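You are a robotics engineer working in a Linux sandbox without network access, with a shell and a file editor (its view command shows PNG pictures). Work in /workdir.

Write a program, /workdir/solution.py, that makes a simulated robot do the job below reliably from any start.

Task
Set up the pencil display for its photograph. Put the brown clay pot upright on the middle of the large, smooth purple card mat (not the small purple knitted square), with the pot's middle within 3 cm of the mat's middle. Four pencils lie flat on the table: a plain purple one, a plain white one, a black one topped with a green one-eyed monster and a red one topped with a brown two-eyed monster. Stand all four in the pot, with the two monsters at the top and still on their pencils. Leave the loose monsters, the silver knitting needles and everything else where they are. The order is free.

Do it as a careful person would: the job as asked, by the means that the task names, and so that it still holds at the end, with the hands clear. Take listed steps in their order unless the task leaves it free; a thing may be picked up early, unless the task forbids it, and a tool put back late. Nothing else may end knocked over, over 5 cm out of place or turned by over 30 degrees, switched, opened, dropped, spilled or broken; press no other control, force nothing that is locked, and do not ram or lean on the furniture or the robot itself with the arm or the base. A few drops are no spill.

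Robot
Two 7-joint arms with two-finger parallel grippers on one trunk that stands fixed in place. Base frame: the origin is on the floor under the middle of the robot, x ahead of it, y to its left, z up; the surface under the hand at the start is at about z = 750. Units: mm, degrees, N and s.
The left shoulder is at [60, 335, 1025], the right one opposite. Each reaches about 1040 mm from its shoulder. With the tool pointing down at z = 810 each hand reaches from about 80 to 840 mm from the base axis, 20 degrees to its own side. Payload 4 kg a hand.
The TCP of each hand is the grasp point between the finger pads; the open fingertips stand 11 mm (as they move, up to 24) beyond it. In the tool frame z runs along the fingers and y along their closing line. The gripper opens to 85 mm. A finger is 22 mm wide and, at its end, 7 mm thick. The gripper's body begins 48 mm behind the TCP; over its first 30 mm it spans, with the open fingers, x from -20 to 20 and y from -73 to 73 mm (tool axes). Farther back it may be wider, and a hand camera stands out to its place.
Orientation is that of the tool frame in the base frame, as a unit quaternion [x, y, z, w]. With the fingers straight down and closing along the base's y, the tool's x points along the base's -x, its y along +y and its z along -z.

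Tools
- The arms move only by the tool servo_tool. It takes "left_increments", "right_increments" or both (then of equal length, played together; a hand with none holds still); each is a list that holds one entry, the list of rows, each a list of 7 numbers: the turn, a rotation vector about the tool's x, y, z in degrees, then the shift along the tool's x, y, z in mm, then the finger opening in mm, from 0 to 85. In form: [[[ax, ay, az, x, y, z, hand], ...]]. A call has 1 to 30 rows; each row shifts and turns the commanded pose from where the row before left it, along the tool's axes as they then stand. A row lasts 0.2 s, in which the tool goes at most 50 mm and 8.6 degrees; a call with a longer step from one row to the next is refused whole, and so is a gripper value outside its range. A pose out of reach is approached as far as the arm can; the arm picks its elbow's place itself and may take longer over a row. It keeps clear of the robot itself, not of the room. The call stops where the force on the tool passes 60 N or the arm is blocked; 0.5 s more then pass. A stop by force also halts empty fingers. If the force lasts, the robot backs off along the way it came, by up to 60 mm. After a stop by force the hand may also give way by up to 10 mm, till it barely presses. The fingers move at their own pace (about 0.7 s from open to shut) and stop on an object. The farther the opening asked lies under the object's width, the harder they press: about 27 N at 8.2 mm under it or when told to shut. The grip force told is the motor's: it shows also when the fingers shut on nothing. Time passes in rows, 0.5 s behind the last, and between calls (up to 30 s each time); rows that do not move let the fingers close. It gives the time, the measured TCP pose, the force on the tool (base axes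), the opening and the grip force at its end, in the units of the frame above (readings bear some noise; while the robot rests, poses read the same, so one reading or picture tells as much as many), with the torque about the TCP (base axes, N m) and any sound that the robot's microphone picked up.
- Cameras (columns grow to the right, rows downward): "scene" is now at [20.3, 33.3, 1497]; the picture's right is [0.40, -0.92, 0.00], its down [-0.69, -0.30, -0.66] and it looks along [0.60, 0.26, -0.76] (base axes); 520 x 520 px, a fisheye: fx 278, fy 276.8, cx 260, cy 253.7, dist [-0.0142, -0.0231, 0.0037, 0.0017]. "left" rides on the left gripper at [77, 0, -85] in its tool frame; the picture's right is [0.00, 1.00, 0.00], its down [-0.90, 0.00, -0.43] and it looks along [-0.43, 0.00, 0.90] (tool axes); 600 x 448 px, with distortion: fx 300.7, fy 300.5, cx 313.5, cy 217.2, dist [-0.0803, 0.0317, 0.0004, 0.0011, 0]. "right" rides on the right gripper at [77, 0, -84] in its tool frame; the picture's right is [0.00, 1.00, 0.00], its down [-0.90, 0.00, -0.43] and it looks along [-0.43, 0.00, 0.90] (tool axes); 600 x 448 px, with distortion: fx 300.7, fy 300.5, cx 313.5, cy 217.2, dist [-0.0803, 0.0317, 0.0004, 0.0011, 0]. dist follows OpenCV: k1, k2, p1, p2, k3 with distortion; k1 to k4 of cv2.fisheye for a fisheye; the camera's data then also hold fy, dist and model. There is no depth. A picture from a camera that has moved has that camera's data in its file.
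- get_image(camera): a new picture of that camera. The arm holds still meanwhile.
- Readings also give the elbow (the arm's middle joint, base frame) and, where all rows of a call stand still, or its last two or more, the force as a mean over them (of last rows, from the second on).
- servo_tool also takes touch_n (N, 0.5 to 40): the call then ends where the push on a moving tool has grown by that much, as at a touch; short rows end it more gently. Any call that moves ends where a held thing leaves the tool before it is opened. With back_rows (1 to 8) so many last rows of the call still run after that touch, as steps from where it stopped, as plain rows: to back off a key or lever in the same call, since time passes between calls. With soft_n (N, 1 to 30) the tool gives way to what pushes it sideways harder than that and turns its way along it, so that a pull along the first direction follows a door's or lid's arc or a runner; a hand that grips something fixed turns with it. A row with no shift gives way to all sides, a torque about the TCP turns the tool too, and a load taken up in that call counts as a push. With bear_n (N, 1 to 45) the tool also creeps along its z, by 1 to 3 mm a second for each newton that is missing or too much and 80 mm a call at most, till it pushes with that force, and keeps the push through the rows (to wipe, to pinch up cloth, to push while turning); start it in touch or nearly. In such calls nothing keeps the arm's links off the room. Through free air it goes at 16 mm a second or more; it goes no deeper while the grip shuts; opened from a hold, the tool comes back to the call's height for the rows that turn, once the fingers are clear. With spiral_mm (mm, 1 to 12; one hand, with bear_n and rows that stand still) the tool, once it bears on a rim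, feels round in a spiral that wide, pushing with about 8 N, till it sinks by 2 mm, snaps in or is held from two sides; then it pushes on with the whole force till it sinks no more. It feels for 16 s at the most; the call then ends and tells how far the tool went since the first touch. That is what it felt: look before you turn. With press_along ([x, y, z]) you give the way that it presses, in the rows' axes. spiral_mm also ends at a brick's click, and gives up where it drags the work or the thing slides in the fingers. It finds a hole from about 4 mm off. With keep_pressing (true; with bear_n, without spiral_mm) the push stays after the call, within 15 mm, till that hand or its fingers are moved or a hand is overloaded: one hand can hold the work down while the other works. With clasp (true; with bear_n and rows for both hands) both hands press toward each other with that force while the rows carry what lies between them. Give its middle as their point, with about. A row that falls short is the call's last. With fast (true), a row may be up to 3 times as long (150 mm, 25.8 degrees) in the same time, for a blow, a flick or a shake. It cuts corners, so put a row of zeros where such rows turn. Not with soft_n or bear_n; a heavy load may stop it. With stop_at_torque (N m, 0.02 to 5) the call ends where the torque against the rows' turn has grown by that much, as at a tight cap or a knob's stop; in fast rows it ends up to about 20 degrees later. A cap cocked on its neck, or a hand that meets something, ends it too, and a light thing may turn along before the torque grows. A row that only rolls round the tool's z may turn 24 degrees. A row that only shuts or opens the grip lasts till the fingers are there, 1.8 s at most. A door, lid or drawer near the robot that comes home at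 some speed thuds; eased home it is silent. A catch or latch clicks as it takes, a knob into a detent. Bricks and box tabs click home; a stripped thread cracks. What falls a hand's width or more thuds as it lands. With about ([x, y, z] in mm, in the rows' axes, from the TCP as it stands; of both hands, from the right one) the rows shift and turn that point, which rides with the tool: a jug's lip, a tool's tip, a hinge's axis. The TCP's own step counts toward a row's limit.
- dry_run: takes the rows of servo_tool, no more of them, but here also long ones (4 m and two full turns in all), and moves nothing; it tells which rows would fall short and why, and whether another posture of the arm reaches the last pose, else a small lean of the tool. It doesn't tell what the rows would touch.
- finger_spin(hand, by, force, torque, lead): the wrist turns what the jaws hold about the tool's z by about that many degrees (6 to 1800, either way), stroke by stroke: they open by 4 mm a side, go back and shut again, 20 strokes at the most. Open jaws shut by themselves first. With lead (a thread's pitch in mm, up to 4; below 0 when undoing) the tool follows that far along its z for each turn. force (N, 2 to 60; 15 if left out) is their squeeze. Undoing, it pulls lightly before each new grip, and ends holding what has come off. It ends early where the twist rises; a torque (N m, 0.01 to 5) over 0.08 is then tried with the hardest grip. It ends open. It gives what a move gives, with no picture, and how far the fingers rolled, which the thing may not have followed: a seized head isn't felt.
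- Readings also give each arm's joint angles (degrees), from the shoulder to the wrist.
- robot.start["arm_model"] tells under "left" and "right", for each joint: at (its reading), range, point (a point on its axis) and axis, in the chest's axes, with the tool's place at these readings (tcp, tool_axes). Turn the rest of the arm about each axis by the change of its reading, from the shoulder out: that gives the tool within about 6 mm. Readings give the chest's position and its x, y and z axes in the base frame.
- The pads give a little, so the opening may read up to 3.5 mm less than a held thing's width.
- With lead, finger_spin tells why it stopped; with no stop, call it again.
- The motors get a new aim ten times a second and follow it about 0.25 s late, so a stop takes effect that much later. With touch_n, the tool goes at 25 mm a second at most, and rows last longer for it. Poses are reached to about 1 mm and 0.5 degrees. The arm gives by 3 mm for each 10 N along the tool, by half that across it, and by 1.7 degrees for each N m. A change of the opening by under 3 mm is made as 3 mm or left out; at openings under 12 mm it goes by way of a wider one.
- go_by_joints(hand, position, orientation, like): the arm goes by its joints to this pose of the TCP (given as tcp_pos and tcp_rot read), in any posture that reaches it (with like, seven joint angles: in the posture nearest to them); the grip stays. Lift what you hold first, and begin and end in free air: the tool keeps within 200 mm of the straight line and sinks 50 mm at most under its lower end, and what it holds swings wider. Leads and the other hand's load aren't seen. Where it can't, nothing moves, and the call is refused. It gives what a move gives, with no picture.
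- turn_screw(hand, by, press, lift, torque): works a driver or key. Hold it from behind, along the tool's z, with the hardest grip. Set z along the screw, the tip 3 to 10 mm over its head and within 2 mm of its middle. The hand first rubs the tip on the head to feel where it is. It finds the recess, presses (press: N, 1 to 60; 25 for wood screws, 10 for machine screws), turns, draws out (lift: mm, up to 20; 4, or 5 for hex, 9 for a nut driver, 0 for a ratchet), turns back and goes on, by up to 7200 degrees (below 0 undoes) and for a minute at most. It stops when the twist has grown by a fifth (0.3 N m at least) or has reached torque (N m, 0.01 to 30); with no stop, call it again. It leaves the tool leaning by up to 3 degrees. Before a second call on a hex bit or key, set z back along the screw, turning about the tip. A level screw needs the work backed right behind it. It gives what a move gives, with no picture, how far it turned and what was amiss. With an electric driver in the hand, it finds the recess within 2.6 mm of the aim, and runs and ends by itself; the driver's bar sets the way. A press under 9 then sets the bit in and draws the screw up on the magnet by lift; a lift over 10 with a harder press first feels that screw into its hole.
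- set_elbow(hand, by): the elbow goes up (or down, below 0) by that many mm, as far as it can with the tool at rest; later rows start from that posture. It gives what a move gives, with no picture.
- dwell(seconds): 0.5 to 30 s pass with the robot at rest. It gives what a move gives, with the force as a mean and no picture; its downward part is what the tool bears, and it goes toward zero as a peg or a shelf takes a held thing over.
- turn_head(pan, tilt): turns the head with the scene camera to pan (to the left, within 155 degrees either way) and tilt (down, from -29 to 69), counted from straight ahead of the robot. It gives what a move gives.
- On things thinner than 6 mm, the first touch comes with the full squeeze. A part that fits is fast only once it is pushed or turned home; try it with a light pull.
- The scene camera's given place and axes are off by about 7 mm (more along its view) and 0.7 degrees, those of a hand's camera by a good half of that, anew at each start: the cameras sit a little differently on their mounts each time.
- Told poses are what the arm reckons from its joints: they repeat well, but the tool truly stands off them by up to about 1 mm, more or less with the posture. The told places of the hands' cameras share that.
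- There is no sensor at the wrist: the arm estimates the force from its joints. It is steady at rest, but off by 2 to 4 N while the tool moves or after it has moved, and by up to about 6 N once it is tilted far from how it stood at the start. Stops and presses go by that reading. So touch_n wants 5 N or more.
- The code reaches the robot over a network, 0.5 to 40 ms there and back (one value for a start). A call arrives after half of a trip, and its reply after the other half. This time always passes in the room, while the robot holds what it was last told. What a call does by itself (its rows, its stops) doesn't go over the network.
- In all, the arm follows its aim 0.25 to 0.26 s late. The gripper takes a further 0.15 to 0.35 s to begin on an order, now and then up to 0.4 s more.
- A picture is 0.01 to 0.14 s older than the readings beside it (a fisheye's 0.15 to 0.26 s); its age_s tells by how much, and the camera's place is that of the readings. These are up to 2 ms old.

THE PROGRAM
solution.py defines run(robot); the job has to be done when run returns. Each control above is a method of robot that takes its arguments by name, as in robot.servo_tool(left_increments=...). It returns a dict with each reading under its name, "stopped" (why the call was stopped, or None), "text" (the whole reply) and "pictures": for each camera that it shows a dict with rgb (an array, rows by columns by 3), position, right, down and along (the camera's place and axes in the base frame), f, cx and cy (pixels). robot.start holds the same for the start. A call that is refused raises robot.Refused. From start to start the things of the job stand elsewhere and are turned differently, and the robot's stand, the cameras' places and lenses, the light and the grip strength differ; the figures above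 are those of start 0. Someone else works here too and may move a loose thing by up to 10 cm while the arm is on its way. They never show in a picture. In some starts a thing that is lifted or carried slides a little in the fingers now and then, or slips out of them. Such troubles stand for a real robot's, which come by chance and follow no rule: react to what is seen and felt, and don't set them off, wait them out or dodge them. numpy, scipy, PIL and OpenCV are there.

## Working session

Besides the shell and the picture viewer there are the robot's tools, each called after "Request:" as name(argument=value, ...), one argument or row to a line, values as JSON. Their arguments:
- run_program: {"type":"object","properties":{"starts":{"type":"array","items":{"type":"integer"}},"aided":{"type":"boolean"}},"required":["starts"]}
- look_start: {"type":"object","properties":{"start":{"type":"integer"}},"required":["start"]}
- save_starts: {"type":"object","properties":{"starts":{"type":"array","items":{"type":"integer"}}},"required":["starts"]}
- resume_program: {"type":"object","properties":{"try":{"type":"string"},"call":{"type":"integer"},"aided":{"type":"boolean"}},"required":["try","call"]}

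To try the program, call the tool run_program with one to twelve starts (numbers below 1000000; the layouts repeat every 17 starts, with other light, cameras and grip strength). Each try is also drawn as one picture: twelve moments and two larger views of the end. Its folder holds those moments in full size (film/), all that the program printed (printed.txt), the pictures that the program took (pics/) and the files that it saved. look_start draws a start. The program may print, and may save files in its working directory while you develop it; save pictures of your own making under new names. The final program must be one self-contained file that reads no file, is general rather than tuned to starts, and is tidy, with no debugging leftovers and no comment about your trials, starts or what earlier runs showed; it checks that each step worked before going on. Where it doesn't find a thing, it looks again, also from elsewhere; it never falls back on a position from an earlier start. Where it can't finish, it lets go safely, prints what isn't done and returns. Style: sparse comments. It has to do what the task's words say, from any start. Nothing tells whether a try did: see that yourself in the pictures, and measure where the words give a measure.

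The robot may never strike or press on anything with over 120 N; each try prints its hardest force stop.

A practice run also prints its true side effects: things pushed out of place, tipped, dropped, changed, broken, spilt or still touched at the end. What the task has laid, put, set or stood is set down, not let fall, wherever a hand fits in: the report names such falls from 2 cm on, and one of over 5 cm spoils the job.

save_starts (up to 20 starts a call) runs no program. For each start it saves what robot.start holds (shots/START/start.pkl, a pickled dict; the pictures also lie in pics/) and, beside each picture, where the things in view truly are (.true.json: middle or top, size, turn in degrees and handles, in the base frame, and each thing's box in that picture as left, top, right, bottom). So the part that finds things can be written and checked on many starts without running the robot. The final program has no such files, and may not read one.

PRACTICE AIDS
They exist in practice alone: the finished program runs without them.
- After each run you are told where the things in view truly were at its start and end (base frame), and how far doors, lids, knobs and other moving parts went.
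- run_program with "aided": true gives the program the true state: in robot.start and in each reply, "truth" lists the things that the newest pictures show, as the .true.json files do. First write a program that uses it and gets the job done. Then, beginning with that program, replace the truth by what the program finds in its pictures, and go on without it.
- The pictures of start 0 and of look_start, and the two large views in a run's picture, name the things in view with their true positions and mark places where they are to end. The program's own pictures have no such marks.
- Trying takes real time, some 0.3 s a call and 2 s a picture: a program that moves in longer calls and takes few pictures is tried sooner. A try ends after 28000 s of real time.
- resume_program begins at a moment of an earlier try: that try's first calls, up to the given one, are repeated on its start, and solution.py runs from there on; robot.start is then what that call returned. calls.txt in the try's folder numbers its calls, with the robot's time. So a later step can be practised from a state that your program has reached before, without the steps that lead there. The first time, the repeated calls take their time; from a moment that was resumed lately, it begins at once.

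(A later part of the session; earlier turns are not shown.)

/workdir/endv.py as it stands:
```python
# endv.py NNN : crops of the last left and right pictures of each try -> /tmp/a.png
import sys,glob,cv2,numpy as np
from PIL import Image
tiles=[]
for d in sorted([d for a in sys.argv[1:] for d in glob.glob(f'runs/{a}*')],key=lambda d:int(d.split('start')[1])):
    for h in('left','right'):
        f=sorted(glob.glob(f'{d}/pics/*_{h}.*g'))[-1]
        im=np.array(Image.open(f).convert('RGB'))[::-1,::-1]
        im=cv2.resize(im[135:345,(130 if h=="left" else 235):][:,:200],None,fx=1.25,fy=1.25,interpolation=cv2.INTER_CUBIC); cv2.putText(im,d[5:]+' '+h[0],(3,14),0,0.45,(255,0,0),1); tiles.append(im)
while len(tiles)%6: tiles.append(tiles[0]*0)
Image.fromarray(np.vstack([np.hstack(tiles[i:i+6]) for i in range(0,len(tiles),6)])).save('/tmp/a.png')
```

Request:
run_program(
  starts=[3011,3012,3013,3014,3015,3016,3017,3018,3019,3020],
)

```text
start 3011: the program ran to its end; ended at 388 s after 231 calls; force stops 0; side effects: none; picture: runs/035_start3011/film.png
truly, at the start (base frame, mm): clay pot middle [543.0, -56.0, 783.0], turned 98.0 degrees; display mat middle [836.0, 50.0, 751.0], turned -90.0 degrees; blunt pencil middle [520.0, 165.0, 754.0], turned -90.0 degrees; clay pot top [543.0, -56.0, 755.0], turned 98.0 degrees; blunt pencil middle [440.0, -90.0, 754.0], turned -90.0 degrees; pencil middle [413.0, 86.0, 761.0], turned -14.0 degrees; pencil middle [309.0, 25.0, 759.0], turned -92.0 degrees; eyeless monster topper middle [535.0, -259.0, 766.0], turned -98.0 degrees; three-eyed monster topper middle [538.0, -161.0, 771.0], turned -76.0 degrees; eyeless monster topper middle [629.0, -256.0, 766.0], turned -80.0 degrees; shaggy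 monster topper middle [638.0, -185.0, 773.0], turned -110.0 degrees; row counter button middle [560.0, 285.0, 774.0], slid to -0.0 (shut 0.0, open 4.0); knitting mill crank middle [590.0, 481.0, 918.0], turned to 0.0 degrees (shut 0.0, open 360.0); row counter middle [570.0, 285.0, 761.0], turned -90.0 degrees; knitted square middle [526.0, -384.0, 753.0], its own corners [[487.0, -331.0, 754.0], [494.0, -432.0, 753.0], [563.0, -437.0, 753.0], [556.0, -337.0, 753.0]], 100% lying open; yarn oddment middle [520.0, 350.0, 766.0], turned -90.0 degrees
truly, at the end (base frame, mm): clay pot middle [830.0, 56.0, 784.0], turned 96.0 degrees; display mat middle [836.0, 50.0, 751.0], turned -90.0 degrees; blunt pencil middle [837.0, 79.0, 821.0], turned 133.0 degrees; clay pot top [830.0, 56.0, 756.0], turned 96.0 degrees; blunt pencil middle [846.0, 75.0, 823.0], turned -131.0 degrees; pencil middle [846.0, 43.0, 815.0], turned -8.0 degrees; pencil middle [828.0, 75.0, 825.0], turned 136.0 degrees; knitting mill crank middle [590.0, 481.0, 918.0], turned to 0.0 degrees (shut 0.0, open 360.0); yarn oddment middle [520.0, 350.0, 766.0], turned -90.0 degrees; eyeless monster topper middle [535.0, -259.0, 766.0], turned -98.0 degrees; knitted square middle [526.0, -384.0, 753.0], its own corners [[487.0, -331.0, 754.0], [494.0, -432.0, 753.0], [563.0, -437.0, 753.0], [556.0, -337.0, 753.0]], 100% lying open; needle ring middle [590.0, 595.0, 901.0], turned to 0.0 degrees (shut 0.0, open 360.0); yarn oddment middle [580.0, 362.0, 766.0], turned -40.0 degrees; row counter middle [570.0, 285.0, 761.0], turned -90.0 degrees; knitted eye middle [510.0, -485.0, 764.0], turned -90.0 degrees; knitted eye middle [550.0, -485.0, 764.0], turned 60.0 degrees
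truly, parts that move: row counter button slides from 0 (shut) to 4 (open) mm: -0 at the start, -0 to -0 on the way, -0 at the end; knitting mill crank turns from 0 (shut) to 360 (open) degrees: 0 at the start, 0 to 0 on the way, 0 at the end; needle ring turns from 0 (shut) to 360 (open) degrees: 0 at the start, 0 to 0 on the way, 0 at the end; counter reset button slides from 0 (shut) to 4 (open) mm: -0 at the start, -0 to -0 on the way, -0 at the end
Looking again: the purple pencil is not in the fingers
Looking again: the purple pencil is not in the fingers
The display is set up.

start 3012: the program ran to its end; ended at 326 s after 191 calls; force stops 0; side effects: none; picture: runs/035_start3012/film.png
truly, at the start (base frame, mm): clay pot middle [692.0, -107.0, 783.0], turned 175.0 degrees; display mat middle [886.0, -50.0, 751.0], turned -90.0 degrees; blunt pencil middle [570.0, 65.0, 754.0], turned -90.0 degrees; clay pot top [692.0, -107.0, 755.0], turned 175.0 degrees; blunt pencil middle [490.0, -190.0, 754.0], turned -90.0 degrees; pencil middle [463.0, -14.0, 761.0], turned -14.0 degrees; pencil middle [359.0, -75.0, 759.0], turned -92.0 degrees; knitting mill crank middle [640.0, 381.0, 918.0], turned to 0.0 degrees (shut 0.0, open 360.0); row counter button middle [610.0, 185.0, 774.0], slid to -0.0 (shut 0.0, open 4.0); yarn oddment middle [570.0, 250.0, 766.0], turned -90.0 degrees; row counter middle [620.0, 185.0, 761.0], turned -90.0 degrees; yarn oddment middle [630.0, 262.0, 766.0], turned -40.0 degrees; three-eyed monster topper middle [588.0, -261.0, 771.0], turned -76.0 degrees; eyeless monster topper middle [585.0, -359.0, 766.0], turned -98.0 degrees; yarn oddment middle [690.0, 250.0, 766.0], turned 10.0 degrees;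 yarn strand middle [684.0, 95.0, 751.0]
truly, at the end (base frame, mm): clay pot middle [886.0, -52.0, 784.0], turned 171.0 degrees; display mat middle [886.0, -50.0, 751.0], turned -90.0 degrees; blunt pencil middle [904.0, -36.0, 821.0], turned 156.0 degrees; clay pot top [886.0, -52.0, 756.0], turned 171.0 degrees; blunt pencil middle [912.0, -49.0, 828.0], turned 147.0 degrees; pencil middle [887.0, -70.0, 813.0], turned -68.0 degrees; pencil middle [884.0, -28.0, 821.0], turned 128.0 degrees; knitting mill crank middle [640.0, 381.0, 918.0], turned to 0.0 degrees (shut 0.0, open 360.0); needle ring middle [640.0, 495.0, 901.0], turned to 0.0 degrees (shut 0.0, open 360.0); eyeless monster topper middle [585.0, -359.0, 766.0], turned -98.0 degrees; yarn oddment middle [570.0, 250.0, 766.0], turned -90.0 degrees; three-eyed monster topper middle [588.0, -261.0, 771.0], turned -76.0 degrees; yarn oddment middle [630.0, 262.0, 766.0], turned -40.0 degrees; knitted square middle [576.0, -484.0, 753.0], its own corners [[537.0, -431.0, 754.0], [544.0, -532.0, 753.0], [613.0, -537.0, 753.0], [606.0, -437.0, 753.0]], 100% lying open; eyeless monster topper middle [679.0, -356.0, 766.0], turned -80.0 degrees; row counter middle [620.0, 185.0, 761.0], turned -90.0 degrees
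truly, parts that move: knitting mill crank turns from 0 (shut) to 360 (open) degrees: 0 at the start, 0 to 0 on the way, 0 at the end; row counter button slides from 0 (shut) to 4 (open) mm: -0 at the start, -0 to -0 on the way, -0 at the end; needle ring turns from 0 (shut) to 360 (open) degrees: 0 at the start, 0 to 0 on the way, 0 at the end
The display is set up.

start 3013: the program ran to its end; ended at 304 s after 174 calls; force stops 0; side effects: none; picture: runs/035_start3013/film.png
truly, at the start (base frame, mm): clay pot middle [702.0, -98.0, 783.0], turned -158.0 degrees; display mat middle [886.0, 0.0, 751.0], turned -90.0 degrees; blunt pencil middle [570.0, 115.0, 754.0], turned -90.0 degrees; clay pot top [702.0, -98.0, 755.0], turned -158.0 degrees; blunt pencil middle [490.0, -140.0, 754.0], turned -90.0 degrees; pencil middle [463.0, 36.0, 761.0], turned -14.0 degrees; pencil middle [359.0, -25.0, 759.0], turned -92.0 degrees; row counter button middle [610.0, 235.0, 774.0], slid to -0.0 (shut 0.0, open 4.0); eyeless monster topper middle [585.0, -309.0, 766.0], turned -98.0 degrees; row counter middle [620.0, 235.0, 761.0], turned -90.0 degrees; three-eyed monster topper middle [588.0, -211.0, 771.0], turned -76.0 degrees; yarn oddment middle [570.0, 300.0, 766.0], turned -90.0 degrees; one-eyed monster topper middle [453.0, -26.0, 765.0], turned -14.0 degrees; yarn strand middle [684.0, 145.0, 751.0]; yarn oddment middle [630.0, 312.0, 766.0], turned -40.0 degrees; eyeless monster topper middle [679.0, -305.0, 766.0], turned -80.0 degrees
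truly, at the end (base frame, mm): clay pot middle [888.0, 2.0, 784.0], turned -163.0 degrees; display mat middle [886.0, 0.0, 751.0], turned -90.0 degrees; blunt pencil middle [897.0, 24.0, 822.0], turned -124.0 degrees; clay pot top [888.0, 2.0, 756.0], turned -163.0 degrees; blunt pencil middle [905.0, 21.0, 823.0], turned -139.0 degrees; pencil middle [899.0, -15.0, 815.0], turned -19.0 degrees; pencil middle [882.0, 27.0, 824.0], turned 89.0 degrees; needle ring middle [640.0, 545.0, 901.0], turned to 0.0 degrees (shut 0.0, open 360.0); yarn oddment middle [570.0, 300.0, 766.0], turned -90.0 degrees; eyeless monster topper middle [585.0, -309.0, 766.0], turned -98.0 degrees; knitted square middle [576.0, -434.0, 753.0], its own corners [[537.0, -381.0, 754.0], [544.0, -481.0, 753.0], [613.0, -487.0, 753.0], [606.0, -387.0, 753.0]], 100% lying open; three-eyed monster topper middle [588.0, -211.0, 771.0], turned -76.0 degrees; yarn oddment middle [630.0, 312.0, 766.0], turned -40.0 degrees; row counter middle [620.0, 235.0, 761.0], turned -90.0 degrees; knitted eye middle [560.0, -535.0, 764.0], turned -90.0 degrees; eyeless monster topper middle [679.0, -305.0, 766.0], turned -80.0 degrees
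truly, parts that move: row counter button slides from 0 (shut) to 4 (open) mm: -0 at the start, -0 to -0 on the way, -0 at the end; knitting mill crank turns from 0 (shut) to 360 (open) degrees: 0 at the start, 0 to 0 on the way, 0 at the end; needle ring turns from 0 (shut) to 360 (open) degrees: 0 at the start, 0 to 0 on the way, 0 at the end; counter reset button slides from 0 (shut) to 4 (open) mm: -0 at the start, -0 to -0 on the way, -0 at the end
The display is set up.

start 3014: the program ran to its end; ended at 315 s after 181 calls; force stops 0; side effects: none; picture: runs/035_start3014/film.png
truly, at the start (base frame, mm): clay pot middle [547.0, -150.0, 783.0], turned -78.0 degrees; display mat middle [836.0, -50.0, 751.0], turned -90.0 degrees; blunt pencil middle [520.0, 65.0, 754.0], turned -90.0 degrees; clay pot top [547.0, -150.0, 755.0], turned -78.0 degrees; blunt pencil middle [440.0, -190.0, 754.0], turned -90.0 degrees; pencil middle [413.0, -14.0, 761.0], turned -14.0 degrees; pencil middle [309.0, -75.0, 759.0], turned -92.0 degrees; row counter button middle [560.0, 185.0, 774.0], slid to -0.0 (shut 0.0, open 4.0); row counter middle [570.0, 185.0, 761.0], turned -90.0 degrees; yarn strand middle [634.0, 95.0, 751.0]; three-eyed monster topper middle [538.0, -261.0, 771.0], turned -76.0 degrees; yarn oddment middle [520.0, 250.0, 766.0], turned -90.0 degrees; yarn oddment middle [580.0, 262.0, 766.0], turned -40.0 degrees; yarn oddment middle [640.0, 250.0, 766.0], turned 10.0 degrees; knitting mill crank middle [590.0, 381.0, 918.0], turned to 0.0 degrees (shut 0.0, open 360.0); one-eyed monster topper middle [403.0, -76.0, 765.0], turned -14.0 degrees
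truly, at the end (base frame, mm): clay pot middle [836.0, -48.0, 784.0], turned -78.0 degrees; display mat middle [836.0, -50.0, 751.0], turned -90.0 degrees; blunt pencil middle [849.0, -27.0, 824.0], turned -179.0 degrees; clay pot top [836.0, -48.0, 756.0], turned -78.0 degrees; blunt pencil middle [856.0, -32.0, 824.0], turned -131.0 degrees; pencil middle [851.0, -60.0, 813.0], turned -7.0 degrees; pencil middle [835.0, -23.0, 823.0], turned 137.0 degrees; knitting mill crank middle [590.0, 381.0, 918.0], turned to 0.0 degrees (shut 0.0, open 360.0); needle ring middle [590.0, 495.0, 901.0], turned to 0.0 degrees (shut 0.0, open 360.0); eyeless monster topper middle [535.0, -359.0, 766.0], turned -98.0 degrees; yarn oddment middle [520.0, 250.0, 766.0], turned -90.0 degrees; three-eyed monster topper middle [538.0, -261.0, 771.0], turned -76.0 degrees; yarn oddment middle [580.0, 262.0, 766.0], turned -40.0 degrees; knitted square middle [526.0, -484.0, 753.0], its own corners [[487.0, -431.0, 754.0], [494.0, -532.0, 753.0], [563.0, -537.0, 753.0], [556.0, -437.0, 753.0]], 100% lying open; eyeless monster topper middle [629.0, -356.0, 766.0], turned -80.0 degrees; shaggy monster topper middle [638.0, -285.0, 773.0], turned -110.0 degrees
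truly, parts that move: row counter button slides from 0 (shut) to 4 (open) mm: -0 at the start, -0 to -0 on the way, -0 at the end; knitting mill crank turns from 0 (shut) to 360 (open) degrees: 0 at the start, 0 to 0 on the way, 0 at the end; needle ring turns from 0 (shut) to 360 (open) degrees: 0 at the start, 0 to 0 on the way, 0 at the end; counter reset button slides from 0 (shut) to 4 (open) mm: -0 at the start, -0 to -0 on the way, -0 at the end
The display is set up.

start 3015: the program ran to its end; ended at 311 s after 185 calls; force stops 0; side effects: none; picture: runs/035_start3015/film.png
truly, at the start (base frame, mm): clay pot middle [562.0, -28.0, 783.0], turned -128.0 degrees; display mat middle [836.0, 0.0, 751.0], turned -90.0 degrees; blunt pencil middle [520.0, 115.0, 754.0], turned -90.0 degrees; clay pot top [562.0, -28.0, 755.0], turned -128.0 degrees; blunt pencil middle [440.0, -140.0, 754.0], turned -90.0 degrees; pencil middle [413.0, 36.0, 761.0], turned -14.0 degrees; pencil middle [309.0, -25.0, 759.0], turned -92.0 degrees; three-eyed monster topper middle [538.0, -211.0, 771.0], turned -76.0 degrees; knitting mill crank middle [590.0, 431.0, 918.0], turned to 0.0 degrees (shut 0.0, open 360.0); eyeless monster topper middle [535.0, -309.0, 766.0], turned -98.0 degrees; row counter button middle [560.0, 235.0, 774.0], slid to -0.0 (shut 0.0, open 4.0); yarn oddment middle [520.0, 300.0, 766.0], turned -90.0 degrees; row counter middle [570.0, 235.0, 761.0], turned -90.0 degrees; shaggy monster topper middle [638.0, -235.0, 773.0], turned -110.0 degrees; eyeless monster topper middle [629.0, -306.0, 766.0], turned -80.0 degrees; yarn oddment middle [580.0, 312.0, 766.0], turned -40.0 degrees
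truly, at the end (base frame, mm): clay pot middle [841.0, 3.0, 784.0], turned -127.0 degrees; display mat middle [836.0, 0.0, 751.0], turned -90.0 degrees; blunt pencil middle [852.0, 23.0, 821.0], turned -119.0 degrees; clay pot top [841.0, 3.0, 756.0], turned -127.0 degrees; blunt pencil middle [866.0, 10.0, 825.0], turned 131.0 degrees; pencil middle [846.0, -14.0, 812.0], turned -7.0 degrees; pencil middle [834.0, 26.0, 822.0], turned 130.0 degrees; knitting mill crank middle [590.0, 431.0, 918.0], turned to 0.0 degrees (shut 0.0, open 360.0); needle ring middle [590.0, 545.0, 901.0], turned to 0.0 degrees (shut 0.0, open 360.0); yarn oddment middle [520.0, 300.0, 766.0], turned -90.0 degrees; eyeless monster topper middle [535.0, -309.0, 766.0], turned -98.0 degrees; yarn oddment middle [580.0, 312.0, 766.0], turned -40.0 degrees; knitted square middle [526.0, -434.0, 753.0], its own corners [[487.0, -381.0, 754.0], [494.0, -482.0, 753.0], [563.0, -487.0, 753.0], [556.0, -387.0, 753.0]], 100% lying open; three-eyed monster topper middle [538.0, -211.0, 771.0], turned -76.0 degrees; row counter middle [570.0, 235.0, 761.0], turned -90.0 degrees; eyeless monster topper middle [629.0, -306.0, 766.0], turned -80.0 degrees
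truly, parts that move: knitting mill crank turns from 0 (shut) to 360 (open) degrees: 0 at the start, 0 to 0 on the way, 0 at the end; row counter button slides from 0 (shut) to 4 (open) mm: -0 at the start, -0 to -0 on the way, -0 at the end; needle ring turns from 0 (shut) to 360 (open) degrees: 0 at the start, 0 to 0 on the way, 0 at the end; counter reset button slides from 0 (shut) to 4 (open) mm: -0 at the start, -0 to -0 on the way, -0 at the end
The display is set up.

start 3016: the program ran to its end; ended at 310 s after 177 calls; force stops 0; side effects: none; picture: runs/035_start3016/film.png
truly, at the start (base frame, mm): clay pot middle [587.0, -112.0, 783.0], turned -22.0 degrees; display mat middle [836.0, 0.0, 751.0], turned -90.0 degrees; blunt pencil middle [520.0, 115.0, 754.0], turned -90.0 degrees; clay pot top [587.0, -112.0, 755.0], turned -22.0 degrees; blunt pencil middle [440.0, -140.0, 754.0], turned -90.0 degrees; pencil middle [413.0, 36.0, 761.0], turned -14.0 degrees; pencil middle [309.0, -25.0, 759.0], turned -92.0 degrees; row counter button middle [560.0, 235.0, 774.0], slid to -0.0 (shut 0.0, open 4.0); row counter middle [570.0, 235.0, 761.0], turned -90.0 degrees; yarn oddment middle [520.0, 300.0, 766.0], turned -90.0 degrees; knitting mill crank middle [590.0, 431.0, 918.0], turned to 0.0 degrees (shut 0.0, open 360.0); yarn oddment middle [580.0, 312.0, 766.0], turned -40.0 degrees; yarn strand middle [634.0, 145.0, 751.0]; yarn oddment middle [640.0, 300.0, 766.0], turned 10.0 degrees; eyeless monster topper middle [535.0, -309.0, 766.0], turned -98.0 degrees; three-eyed monster topper middle [538.0, -211.0, 771.0], turned -76.0 degrees
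truly, at the end (base frame, mm): clay pot middle [836.0, 4.0, 784.0], turned -22.0 degrees; display mat middle [836.0, 0.0, 751.0], turned -90.0 degrees; blunt pencil middle [844.0, 26.0, 824.0], turned 129.0 degrees; clay pot top [836.0, 4.0, 756.0], turned -22.0 degrees; blunt pencil middle [852.0, 23.0, 824.0], turned -111.0 degrees; pencil middle [848.0, -10.0, 812.0], turned 8.0 degrees; pencil middle [825.0, 25.0, 822.0], turned 136.0 degrees; knitting mill crank middle [590.0, 431.0, 918.0], turned to 0.0 degrees (shut 0.0, open 360.0); needle ring middle [590.0, 545.0, 901.0], turned to 0.0 degrees (shut 0.0, open 360.0); yarn oddment middle [520.0, 300.0, 766.0], turned -90.0 degrees; eyeless monster topper middle [535.0, -309.0, 766.0], turned -98.0 degrees; yarn oddment middle [580.0, 312.0, 766.0], turned -40.0 degrees; knitted square middle [526.0, -434.0, 753.0], its own corners [[487.0, -381.0, 754.0], [494.0, -482.0, 753.0], [563.0, -487.0, 753.0], [556.0, -387.0, 753.0]], 100% lying open; three-eyed monster topper middle [538.0, -211.0, 771.0], turned -76.0 degrees; row counter middle [570.0, 235.0, 761.0], turned -90.0 degrees; eyeless monster topper middle [629.0, -306.0, 766.0], turned -80.0 degrees
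truly, parts that move: row counter button slides from 0 (shut) to 4 (open) mm: -0 at the start, -0 to -0 on the way, -0 at the end; knitting mill crank turns from 0 (shut) to 360 (open) degrees: 0 at the start, 0 to 0 on the way, 0 at the end; needle ring turns from 0 (shut) to 360 (open) degrees: 0 at the start, 0 to 0 on the way, 0 at the end
The display is set up.

start 3017: the program ran to its end; ended at 316 s after 183 calls; force stops 0; side effects: none; picture: runs/035_start3017/film.png
truly, at the start (base frame, mm): clay pot middle [559.0, -34.0, 783.0], turned -158.0 degrees; display mat middle [836.0, 0.0, 751.0], turned -90.0 degrees; blunt pencil middle [520.0, 115.0, 754.0], turned -90.0 degrees; clay pot top [559.0, -34.0, 755.0], turned -158.0 degrees; blunt pencil middle [440.0, -140.0, 754.0], turned -90.0 degrees; pencil middle [413.0, 36.0, 761.0], turned -14.0 degrees; pencil middle [309.0, -25.0, 759.0], turned -92.0 degrees; row counter button middle [560.0, 235.0, 774.0], slid to -0.0 (shut 0.0, open 4.0); row counter middle [570.0, 235.0, 761.0], turned -90.0 degrees; yarn strand middle [634.0, 145.0, 751.0]; yarn oddment middle [520.0, 300.0, 766.0], turned -90.0 degrees; three-eyed monster topper middle [538.0, -211.0, 771.0], turned -76.0 degrees; yarn oddment middle [580.0, 312.0, 766.0], turned -40.0 degrees; knitting mill crank middle [590.0, 431.0, 918.0], turned to 0.0 degrees (shut 0.0, open 360.0); yarn oddment middle [640.0, 300.0, 766.0], turned 10.0 degrees; eyeless monster topper middle [535.0, -309.0, 766.0], turned -98.0 degrees
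truly, at the end (base frame, mm): clay pot middle [835.0, 3.0, 784.0], turned -158.0 degrees; display mat middle [836.0, 0.0, 751.0], turned -90.0 degrees; blunt pencil middle [848.0, 23.0, 822.0], turned -127.0 degrees; clay pot top [835.0, 3.0, 756.0], turned -158.0 degrees; blunt pencil middle [854.0, 18.0, 825.0], turned -136.0 degrees; pencil middle [846.0, -13.0, 813.0], turned -22.0 degrees; pencil middle [836.0, 27.0, 823.0], turned 141.0 degrees; knitting mill crank middle [590.0, 431.0, 918.0], turned to 0.0 degrees (shut 0.0, open 360.0); needle ring middle [590.0, 545.0, 901.0], turned to 0.0 degrees (shut 0.0, open 360.0); yarn oddment middle [520.0, 300.0, 766.0], turned -90.0 degrees; eyeless monster topper middle [535.0, -309.0, 766.0], turned -98.0 degrees; yarn oddment middle [580.0, 312.0, 766.0], turned -40.0 degrees; knitted square middle [526.0, -434.0, 753.0], its own corners [[487.0, -381.0, 754.0], [494.0, -482.0, 753.0], [563.0, -487.0, 753.0], [556.0, -387.0, 753.0]], 100% lying open; three-eyed monster topper middle [538.0, -211.0, 771.0], turned -76.0 degrees; row counter middle [570.0, 235.0, 761.0], turned -90.0 degrees; eyeless monster topper middle [629.0, -306.0, 766.0], turned -80.0 degrees
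truly, parts that move: row counter button slides from 0 (shut) to 4 (open) mm: -0 at the start, -0 to -0 on the way, -0 at the end; knitting mill crank turns from 0 (shut) to 360 (open) degrees: 0 at the start, 0 to 0 on the way, 0 at the end; needle ring turns from 0 (shut) to 360 (open) degrees: 0 at the start, 0 to 0 on the way, 0 at the end; counter reset button slides from 0 (shut) to 4 (open) mm: -0 at the start, -0 to -0 on the way, -0 at the end
The display is set up.

start 3018: the program ran to its end; ended at 318 s after 190 calls; force stops 0; side effects: none; picture: runs/035_start3018/film.png
truly, at the start (base frame, mm): clay pot middle [546.0, -133.0, 783.0], turned 163.0 degrees; display mat middle [836.0, -50.0, 751.0], turned -90.0 degrees; blunt pencil middle [520.0, 65.0, 754.0], turned -90.0 degrees; clay pot top [546.0, -133.0, 755.0], turned 163.0 degrees; blunt pencil middle [440.0, -190.0, 754.0], turned -90.0 degrees; pencil middle [413.0, -14.0, 761.0], turned -14.0 degrees; pencil middle [309.0, -75.0, 759.0], turned -92.0 degrees; row counter button middle [560.0, 185.0, 774.0], slid to -0.0 (shut 0.0, open 4.0); row counter middle [570.0, 185.0, 761.0], turned -90.0 degrees; yarn oddment middle [520.0, 250.0, 766.0], turned -90.0 degrees; yarn oddment middle [580.0, 262.0, 766.0], turned -40.0 degrees; knitting mill crank middle [590.0, 381.0, 918.0], turned to 0.0 degrees (shut 0.0, open 360.0); yarn strand middle [634.0, 95.0, 751.0]; yarn oddment middle [640.0, 250.0, 766.0], turned 10.0 degrees; three-eyed monster topper middle [538.0, -261.0, 771.0], turned -76.0 degrees; one-eyed monster topper middle [403.0, -76.0, 765.0], turned -14.0 degrees
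truly, at the end (base frame, mm): clay pot middle [835.0, -50.0, 784.0], turned 160.0 degrees; display mat middle [836.0, -50.0, 751.0], turned -90.0 degrees; blunt pencil middle [848.0, -30.0, 821.0], turned 107.0 degrees; clay pot top [835.0, -50.0, 756.0], turned 160.0 degrees; pencil middle [846.0, -65.0, 813.0], turned -24.0 degrees; pencil middle [831.0, -23.0, 825.0], turned 139.0 degrees; knitting mill crank middle [590.0, 381.0, 918.0], turned to 0.0 degrees (shut 0.0, open 360.0); needle ring middle [590.0, 495.0, 901.0], turned to 0.0 degrees (shut 0.0, open 360.0); eyeless monster topper middle [535.0, -359.0, 766.0], turned -98.0 degrees; yarn oddment middle [520.0, 250.0, 766.0], turned -90.0 degrees; three-eyed monster topper middle [538.0, -261.0, 771.0], turned -76.0 degrees; yarn oddment middle [580.0, 262.0, 766.0], turned -40.0 degrees; knitted square middle [526.0, -484.0, 753.0], its own corners [[487.0, -431.0, 754.0], [494.0, -532.0, 753.0], [563.0, -537.0, 753.0], [556.0, -437.0, 753.0]], 100% lying open; eyeless monster topper middle [629.0, -356.0, 766.0], turned -80.0 degrees; shaggy monster topper middle [638.0, -285.0, 773.0], turned -110.0 degrees; row counter middle [570.0, 185.0, 761.0], turned -90.0 degrees
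truly, parts that move: row counter button slides from 0 (shut) to 4 (open) mm: -0 at the start, -0 to -0 on the way, -0 at the end; knitting mill crank turns from 0 (shut) to 360 (open) degrees: 0 at the start, 0 to 0 on the way, 0 at the end; needle ring turns from 0 (shut) to 360 (open) degrees: 0 at the start, 0 to 0 on the way, 0 at the end; counter reset button slides from 0 (shut) to 4 (open) mm: -0 at the start, -0 to -0 on the way, -0 at the end
The display is set up.

start 3019: the program ran to its end; ended at 305 s after 177 calls; force stops 0; side effects: none; picture: runs/035_start3019/film.png
truly, at the start (base frame, mm): clay pot middle [625.0, -92.0, 783.0], turned 49.0 degrees; display mat middle [836.0, 0.0, 751.0], turned -90.0 degrees; blunt pencil middle [520.0, 115.0, 754.0], turned -90.0 degrees; clay pot top [625.0, -92.0, 755.0], turned 49.0 degrees; blunt pencil middle [440.0, -140.0, 754.0], turned -90.0 degrees; pencil middle [413.0, 36.0, 761.0], turned -14.0 degrees; pencil middle [309.0, -25.0, 759.0], turned -92.0 degrees; eyeless monster topper middle [535.0, -309.0, 766.0], turned -98.0 degrees; three-eyed monster topper middle [538.0, -211.0, 771.0], turned -76.0 degrees; eyeless monster topper middle [629.0, -306.0, 766.0], turned -80.0 degrees; shaggy monster topper middle [638.0, -235.0, 773.0], turned -110.0 degrees; stuffing wad middle [717.0, -324.0, 759.0]; knitting mill crank middle [590.0, 431.0, 918.0], turned to 0.0 degrees (shut 0.0, open 360.0); knitted square middle [526.0, -434.0, 753.0], its own corners [[487.0, -381.0, 754.0], [494.0, -482.0, 753.0], [563.0, -487.0, 753.0], [556.0, -387.0, 753.0]], 100% lying open; knitted square middle [620.0, -440.0, 753.0], its own corners [[590.0, -381.0, 753.0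], [580.0, -481.0, 753.0], [647.0, -499.0, 755.0], [658.0, -399.0, 753.0]], 100% lying open; row counter button middle [560.0, 235.0, 774.0], slid to -0.0 (shut 0.0, open 4.0)
truly, at the end (base frame, mm): clay pot middle [841.0, -1.0, 784.0], turned 49.0 degrees; display mat middle [836.0, 0.0, 751.0], turned -90.0 degrees; blunt pencil middle [852.0, 21.0, 824.0], turned -114.0 degrees; clay pot top [841.0, -1.0, 756.0], turned 49.0 degrees; blunt pencil middle [859.0, 17.0, 824.0], turned -114.0 degrees; pencil middle [853.0, -13.0, 812.0], turned -16.0 degrees; pencil middle [837.0, 20.0, 824.0], turned 142.0 degrees; knitting mill crank middle [590.0, 431.0, 918.0], turned to 0.0 degrees (shut 0.0, open 360.0); needle ring middle [590.0, 545.0, 901.0], turned to 0.0 degrees (shut 0.0, open 360.0); yarn oddment middle [520.0, 300.0, 766.0], turned -90.0 degrees; eyeless monster topper middle [535.0, -309.0, 766.0], turned -98.0 degrees; yarn oddment middle [580.0, 312.0, 766.0], turned -40.0 degrees; knitted square middle [526.0, -434.0, 753.0], its own corners [[487.0, -381.0, 754.0], [494.0, -482.0, 753.0], [563.0, -487.0, 753.0], [556.0, -387.0, 753.0]], 100% lying open; three-eyed monster topper middle [538.0, -211.0, 771.0], turned -76.0 degrees; row counter middle [570.0, 235.0, 761.0], turned -90.0 degrees; eyeless monster topper middle [629.0, -306.0, 766.0], turned -80.0 degrees
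truly, parts that move: knitting mill crank turns from 0 (shut) to 360 (open) degrees: 0 at the start, 0 to 0 on the way, 0 at the end; row counter button slides from 0 (shut) to 4 (open) mm: -0 at the start, -0 to -0 on the way, -0 at the end; needle ring turns from 0 (shut) to 360 (open) degrees: 0 at the start, 0 to 0 on the way, 0 at the end
The display is set up.

start 3020: the program ran to its end; ended at 314 s after 177 calls; force stops 0; side effects: none; picture: runs/035_start3020/film.png
truly, at the start (base frame, mm): clay pot middle [653.0, -11.0, 783.0], turned 73.0 degrees; display mat middle [836.0, 50.0, 751.0], turned -90.0 degrees; blunt pencil middle [520.0, 165.0, 754.0], turned -90.0 degrees; clay pot top [653.0, -11.0, 755.0], turned 73.0 degrees; blunt pencil middle [440.0, -90.0, 754.0], turned -90.0 degrees; pencil middle [413.0, 86.0, 761.0], turned -14.0 degrees; pencil middle [309.0, 25.0, 759.0], turned -92.0 degrees; row counter button middle [560.0, 285.0, 774.0], slid to -0.0 (shut 0.0, open 4.0); row counter middle [570.0, 285.0, 761.0], turned -90.0 degrees; three-eyed monster topper middle [538.0, -161.0, 771.0], turned -76.0 degrees; eyeless monster topper middle [535.0, -259.0, 766.0], turned -98.0 degrees; yarn oddment middle [520.0, 350.0, 766.0], turned -90.0 degrees; knitting mill crank middle [590.0, 481.0, 918.0], turned to 0.0 degrees (shut 0.0, open 360.0); yarn oddment middle [580.0, 362.0, 766.0], turned -40.0 degrees; shaggy monster topper middle [638.0, -185.0, 773.0], turned -110.0 degrees; eyeless monster topper middle [629.0, -256.0, 766.0], turned -80.0 degrees
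truly, at the end (base frame, mm): clay pot middle [837.0, 47.0, 784.0], turned 73.0 degrees; display mat middle [836.0, 50.0, 751.0], turned -90.0 degrees; blunt pencil middle [848.0, 68.0, 823.0], turned 121.0 degrees; clay pot top [837.0, 47.0, 756.0], turned 73.0 degrees; blunt pencil middle [856.0, 64.0, 824.0], turned -116.0 degrees; pencil middle [850.0, 34.0, 813.0], turned -6.0 degrees; pencil middle [833.0, 68.0, 823.0], turned 151.0 degrees; knitting mill crank middle [590.0, 481.0, 918.0], turned to 0.0 degrees (shut 0.0, open 360.0); yarn oddment middle [520.0, 350.0, 766.0], turned -90.0 degrees; eyeless monster topper middle [535.0, -259.0, 766.0], turned -98.0 degrees; knitted square middle [526.0, -384.0, 753.0], its own corners [[487.0, -331.0, 754.0], [494.0, -432.0, 753.0], [563.0, -437.0, 753.0], [556.0, -337.0, 753.0]], 100% lying open; needle ring middle [590.0, 595.0, 901.0], turned to 0.0 degrees (shut 0.0, open 360.0); yarn oddment middle [580.0, 362.0, 766.0], turned -40.0 degrees; row counter middle [570.0, 285.0, 761.0], turned -90.0 degrees; knitted eye middle [510.0, -485.0, 764.0], turned -90.0 degrees; knitted eye middle [550.0, -485.0, 764.0], turned 60.0 degrees
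truly, parts that move: row counter button slides from 0 (shut) to 4 (open) mm: -0 at the start, -0 to -0 on the way, -0 at the end; knitting mill crank turns from 0 (shut) to 360 (open) degrees: 0 at the start, 0 to 0 on the way, 0 at the end; needle ring turns from 0 (shut) to 360 (open) degrees: 0 at the start, 0 to 0 on the way, 0 at the end; counter reset button slides from 0 (shut) to 4 (open) mm: -0 at the start, -0 to -0 on the way, -0 at the end
The display is set up.
```

```bash
cd /workdir && md5sum solution.py bak/final_v13.py && python endv.py 035 && ls runs | tail -12 && cat runs/035_start3011/printed.txt
```

```text
784bc16ec9c8ec0928b264751a989d88  solution.py
784bc16ec9c8ec0928b264751a989d88  bak/final_v13.py
033_start3005
034_start3005
035_start3011
035_start3012
035_start3013
035_start3014
035_start3015
035_start3016
035_start3017
035_start3018
035_start3019
035_start3020
Looking again: the purple pencil is not in the fingers
Looking again: the purple pencil is not in the fingers
The display is set up.
```

```bash
cd /workdir && cut -c1-220 runs/035_start3011/calls.txt | head -200; ls runs/035_start3011 runs/035_start3011/pics | head -150
```

```text
1 9.1 s go_by_joints
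2 20.1 s go_by_joints
3 20.1 s get_image
4 22.7 s go_by_joints
5 22.7 s get_image
6 26.0 s go_by_joints
7 26.0 s get_image
8 29.1 s go_by_joints
9 31.6 s go_by_joints
10 34.7 s go_by_joints
11 37.8 s go_by_joints
12 39.6 s go_by_joints
13 39.6 s get_image
14 43.5 s servo_tool
15 43.5 s get_image
16 46.0 s servo_tool
17 46.1 s get_image
18 48.0 s servo_tool
19 48.0 s get_image
20 50.3 s servo_tool
21 51.6 s servo_tool
22 51.6 s get_image
23 53.6 s servo_tool
24 53.6 s get_image
25 55.5 s servo_tool
26 55.5 s get_image
27 57.5 s servo_tool
28 57.5 s get_image
29 59.3 s servo_tool
30 59.4 s get_image
31 60.6 s servo_tool
32 60.6 s get_image
33 63.5 s servo_tool
34 65.2 s servo_tool
35 66.9 s servo_tool
36 68.4 s servo_tool
37 68.4 s get_image
38 70.3 s go_by_joints
39 73.8 s go_by_joints
40 75.0 s go_by_joints
41 77.8 s go_by_joints
42 80.2 s go_by_joints
43 81.8 s go_by_joints
44 81.8 s get_image
45 81.9 s get_image
46 84.2 s servo_tool
47 87.5 s go_by_joints
48 90.3 s go_by_joints
49 92.0 s go_by_joints
50 92.0 s get_image
51 93.0 s servo_tool
52 96.4 s servo_tool
53 96.4 s get_image
54 98.5 s servo_tool
55 98.5 s get_image
56 99.5 s servo_tool
57 101.0 s servo_tool
58 101.8 s servo_tool
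59 101.8 s get_image
60 103.6 s servo_tool
61 106.1 s servo_tool
62 108.7 s go_by_joints
63 111.0 s go_by_joints
64 113.5 s go_by_joints
65 114.6 s go_by_joints
66 114.7 s get_image
67 120.0 s servo_tool
68 120.0 s get_image
69 121.6 s servo_tool
70 123.4 s servo_tool
71 123.4 s get_image
72 126.4 s servo_tool
73 127.9 s servo_tool
74 128.7 s servo_tool
75 130.2 s servo_tool
76 131.8 s servo_tool
77 133.5 s servo_tool
78 136.0 s go_by_joints
79 139.1 s go_by_joints
80 140.3 s go_by_joints
81 140.4 s get_image
82 140.4 s get_image
83 142.6 s servo_tool
84 146.4 s go_by_joints
85 148.9 s go_by_joints
86 149.0 s get_image
87 149.9 s servo_tool
88 153.3 s servo_tool
89 153.3 s get_image
90 155.4 s servo_tool
91 155.4 s get_image
92 157.2 s servo_tool
93 157.2 s get_image
94 158.7 s go_by_joints
95 158.7 s get_image
96 159.7 s servo_tool
97 163.0 s servo_tool
98 163.1 s get_image
99 165.2 s servo_tool
100 165.2 s get_image
101 166.2 s servo_tool
102 167.8 s servo_tool
103 168.5 s servo_tool
104 168.5 s get_image
105 170.3 s servo_tool
106 171.8 s servo_tool
107 173.9 s servo_tool
108 178.4 s go_by_joints
109 178.4 s get_image
110 180.4 s servo_tool
111 184.7 s go_by_joints
112 184.7 s get_image
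113 188.3 s servo_tool
114 188.3 s get_image
115 190.4 s servo_tool
116 190.5 s get_image
117 191.4 s servo_tool
118 192.9 s servo_tool
119 193.6 s servo_tool
120 193.7 s get_image
121 195.4 s servo_tool
122 197.2 s servo_tool
123 199.3 s servo_tool
124 203.6 s go_by_joints
125 203.7 s get_image
126 205.6 s servo_tool
127 209.5 s go_by_joints
128 209.6 s get_image
129 213.2 s servo_tool
130 213.2 s get_image
131 215.3 s servo_tool
132 215.4 s get_image
133 216.3 s servo_tool
134 217.9 s servo_tool
135 218.7 s servo_tool
136 218.7 s get_image
137 220.3 s servo_tool
138 222.8 s servo_tool
139 229.8 s go_by_joints
140 232.5 s go_by_joints
141 232.5 s get_image
142 237.7 s servo_tool
143 237.7 s get_image
144 239.2 s servo_tool
145 240.9 s servo_tool
146 240.9 s get_image
147 244.5 s servo_tool
148 246.8 s servo_tool
149 247.6 s servo_tool
150 249.1 s servo_tool
151 250.4 s servo_tool
152 252.4 s servo_tool
153 254.3 s go_by_joints
154 256.4 s go_by_joints
155 259.3 s go_by_joints
156 259.3 s get_image
157 259.4 s get_image
158 261.8 s servo_tool
159 265.6 s go_by_joints
160 268.3 s go_by_joints
161 268.4 s get_image
162 271.8 s servo_tool
163 271.9 s get_image
164 274.0 s servo_tool
165 274.0 s get_image
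166 275.0 s servo_tool
167 276.5 s servo_tool
168 277.2 s servo_tool
169 277.2 s get_image
170 279.0 s servo_tool
171 281.1 s servo_tool
172 284.0 s go_by_joints
173 285.7 s go_by_joints
174 287.0 s go_by_joints
175 287.0 s get_image
176 292.2 s servo_tool
177 292.2 s get_image
178 293.7 s servo_tool
179 295.4 s servo_tool
180 295.5 s get_image
181 298.4 s servo_tool
182 299.9 s servo_tool
183 300.6 s servo_tool
184 302.2 s servo_tool
185 303.7 s servo_tool
186 305.8 s servo_tool
187 310.2 s go_by_joints
188 314.2 s go_by_joints
189 314.3 s get_image
190 314.3 s get_image
191 317.3 s servo_tool
192 321.1 s go_by_joints
193 324.5 s go_by_joints
194 326.4 s go_by_joints
195 326.5 s get_image
196 329.9 s servo_tool
197 330.0 s get_image
198 332.1 s servo_tool
199 332.1 s get_image
200 333.2 s servo_tool
runs/035_start3011:
calls.txt
film
film.png
pics
printed.txt
solution.py

runs/035_start3011/pics:
000_left.json
000_left.png
000_right.json
000_right.png
000_scene.json
000_scene.png
005_right.json
005_right.png
007_right.json
007_right.png
010_right.json
010_right.png
018_left.json
018_left.png
021_left.json
021_left.png
023_left.json
023_left.png
025_left.json
025_left.png
029_left.json
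029_left.png
031_left.json
031_left.png
034_left.json
034_left.png
036_left.json
036_left.png
038_left.json
038_left.png
041_left.json
041_left.png
047_left.json
047_left.png
056_left.json
056_left.png
057_right.json
057_right.png
063_right.json
063_right.png
067_right.json
067_right.png
070_right.json
070_right.png
074_right.json
074_right.png
083_left.json
083_left.png
086_left.json
086_left.png
089_left.json
089_left.png
101_left.json
101_left.png
102_right.json
102_right.png
107_left.json
107_left.png
111_left.json
111_left.png
113_left.json
113_left.png
115_left.json
115_left.png
117_left.json
117_left.png
121_left.json
121_left.png
123_left.json
123_left.png
127_left.json
127_left.png
133_left.json
133_left.png
137_left.json
137_left.png
139_left.json
139_left.png
141_left.json
141_left.png
145_left.json
145_left.png
151_left.json
151_left.png
155_left.json
155_left.png
157_left.json
157_left.png
159_left.json
159_left.png
163_left.json
163_left.png
169_right.json
169_right.png
172_right.json
172_right.png
175_right.json
175_right.png
186_left.json
186_left.png
187_right.json
187_right.png
192_left.json
192_left.png
194_left.json
194_left.png
196_left.json
196_left.png
200_left.json
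200_left.png
207_right.json
207_right.png
209_right.json
209_right.png
212_right.json
212_right.png
223_left.json
223_left.png
224_right.json
224_right.png
229_right.json
229_right.png
231_right.json
231_right.png
234_right.json
234_right.png
238_right.json
238_right.png
245_left.json
245_left.png
248_left.json
248_left.png
251_left.json
251_left.png
262_left.json
262_left.png
263_right.json
263_right.png
```

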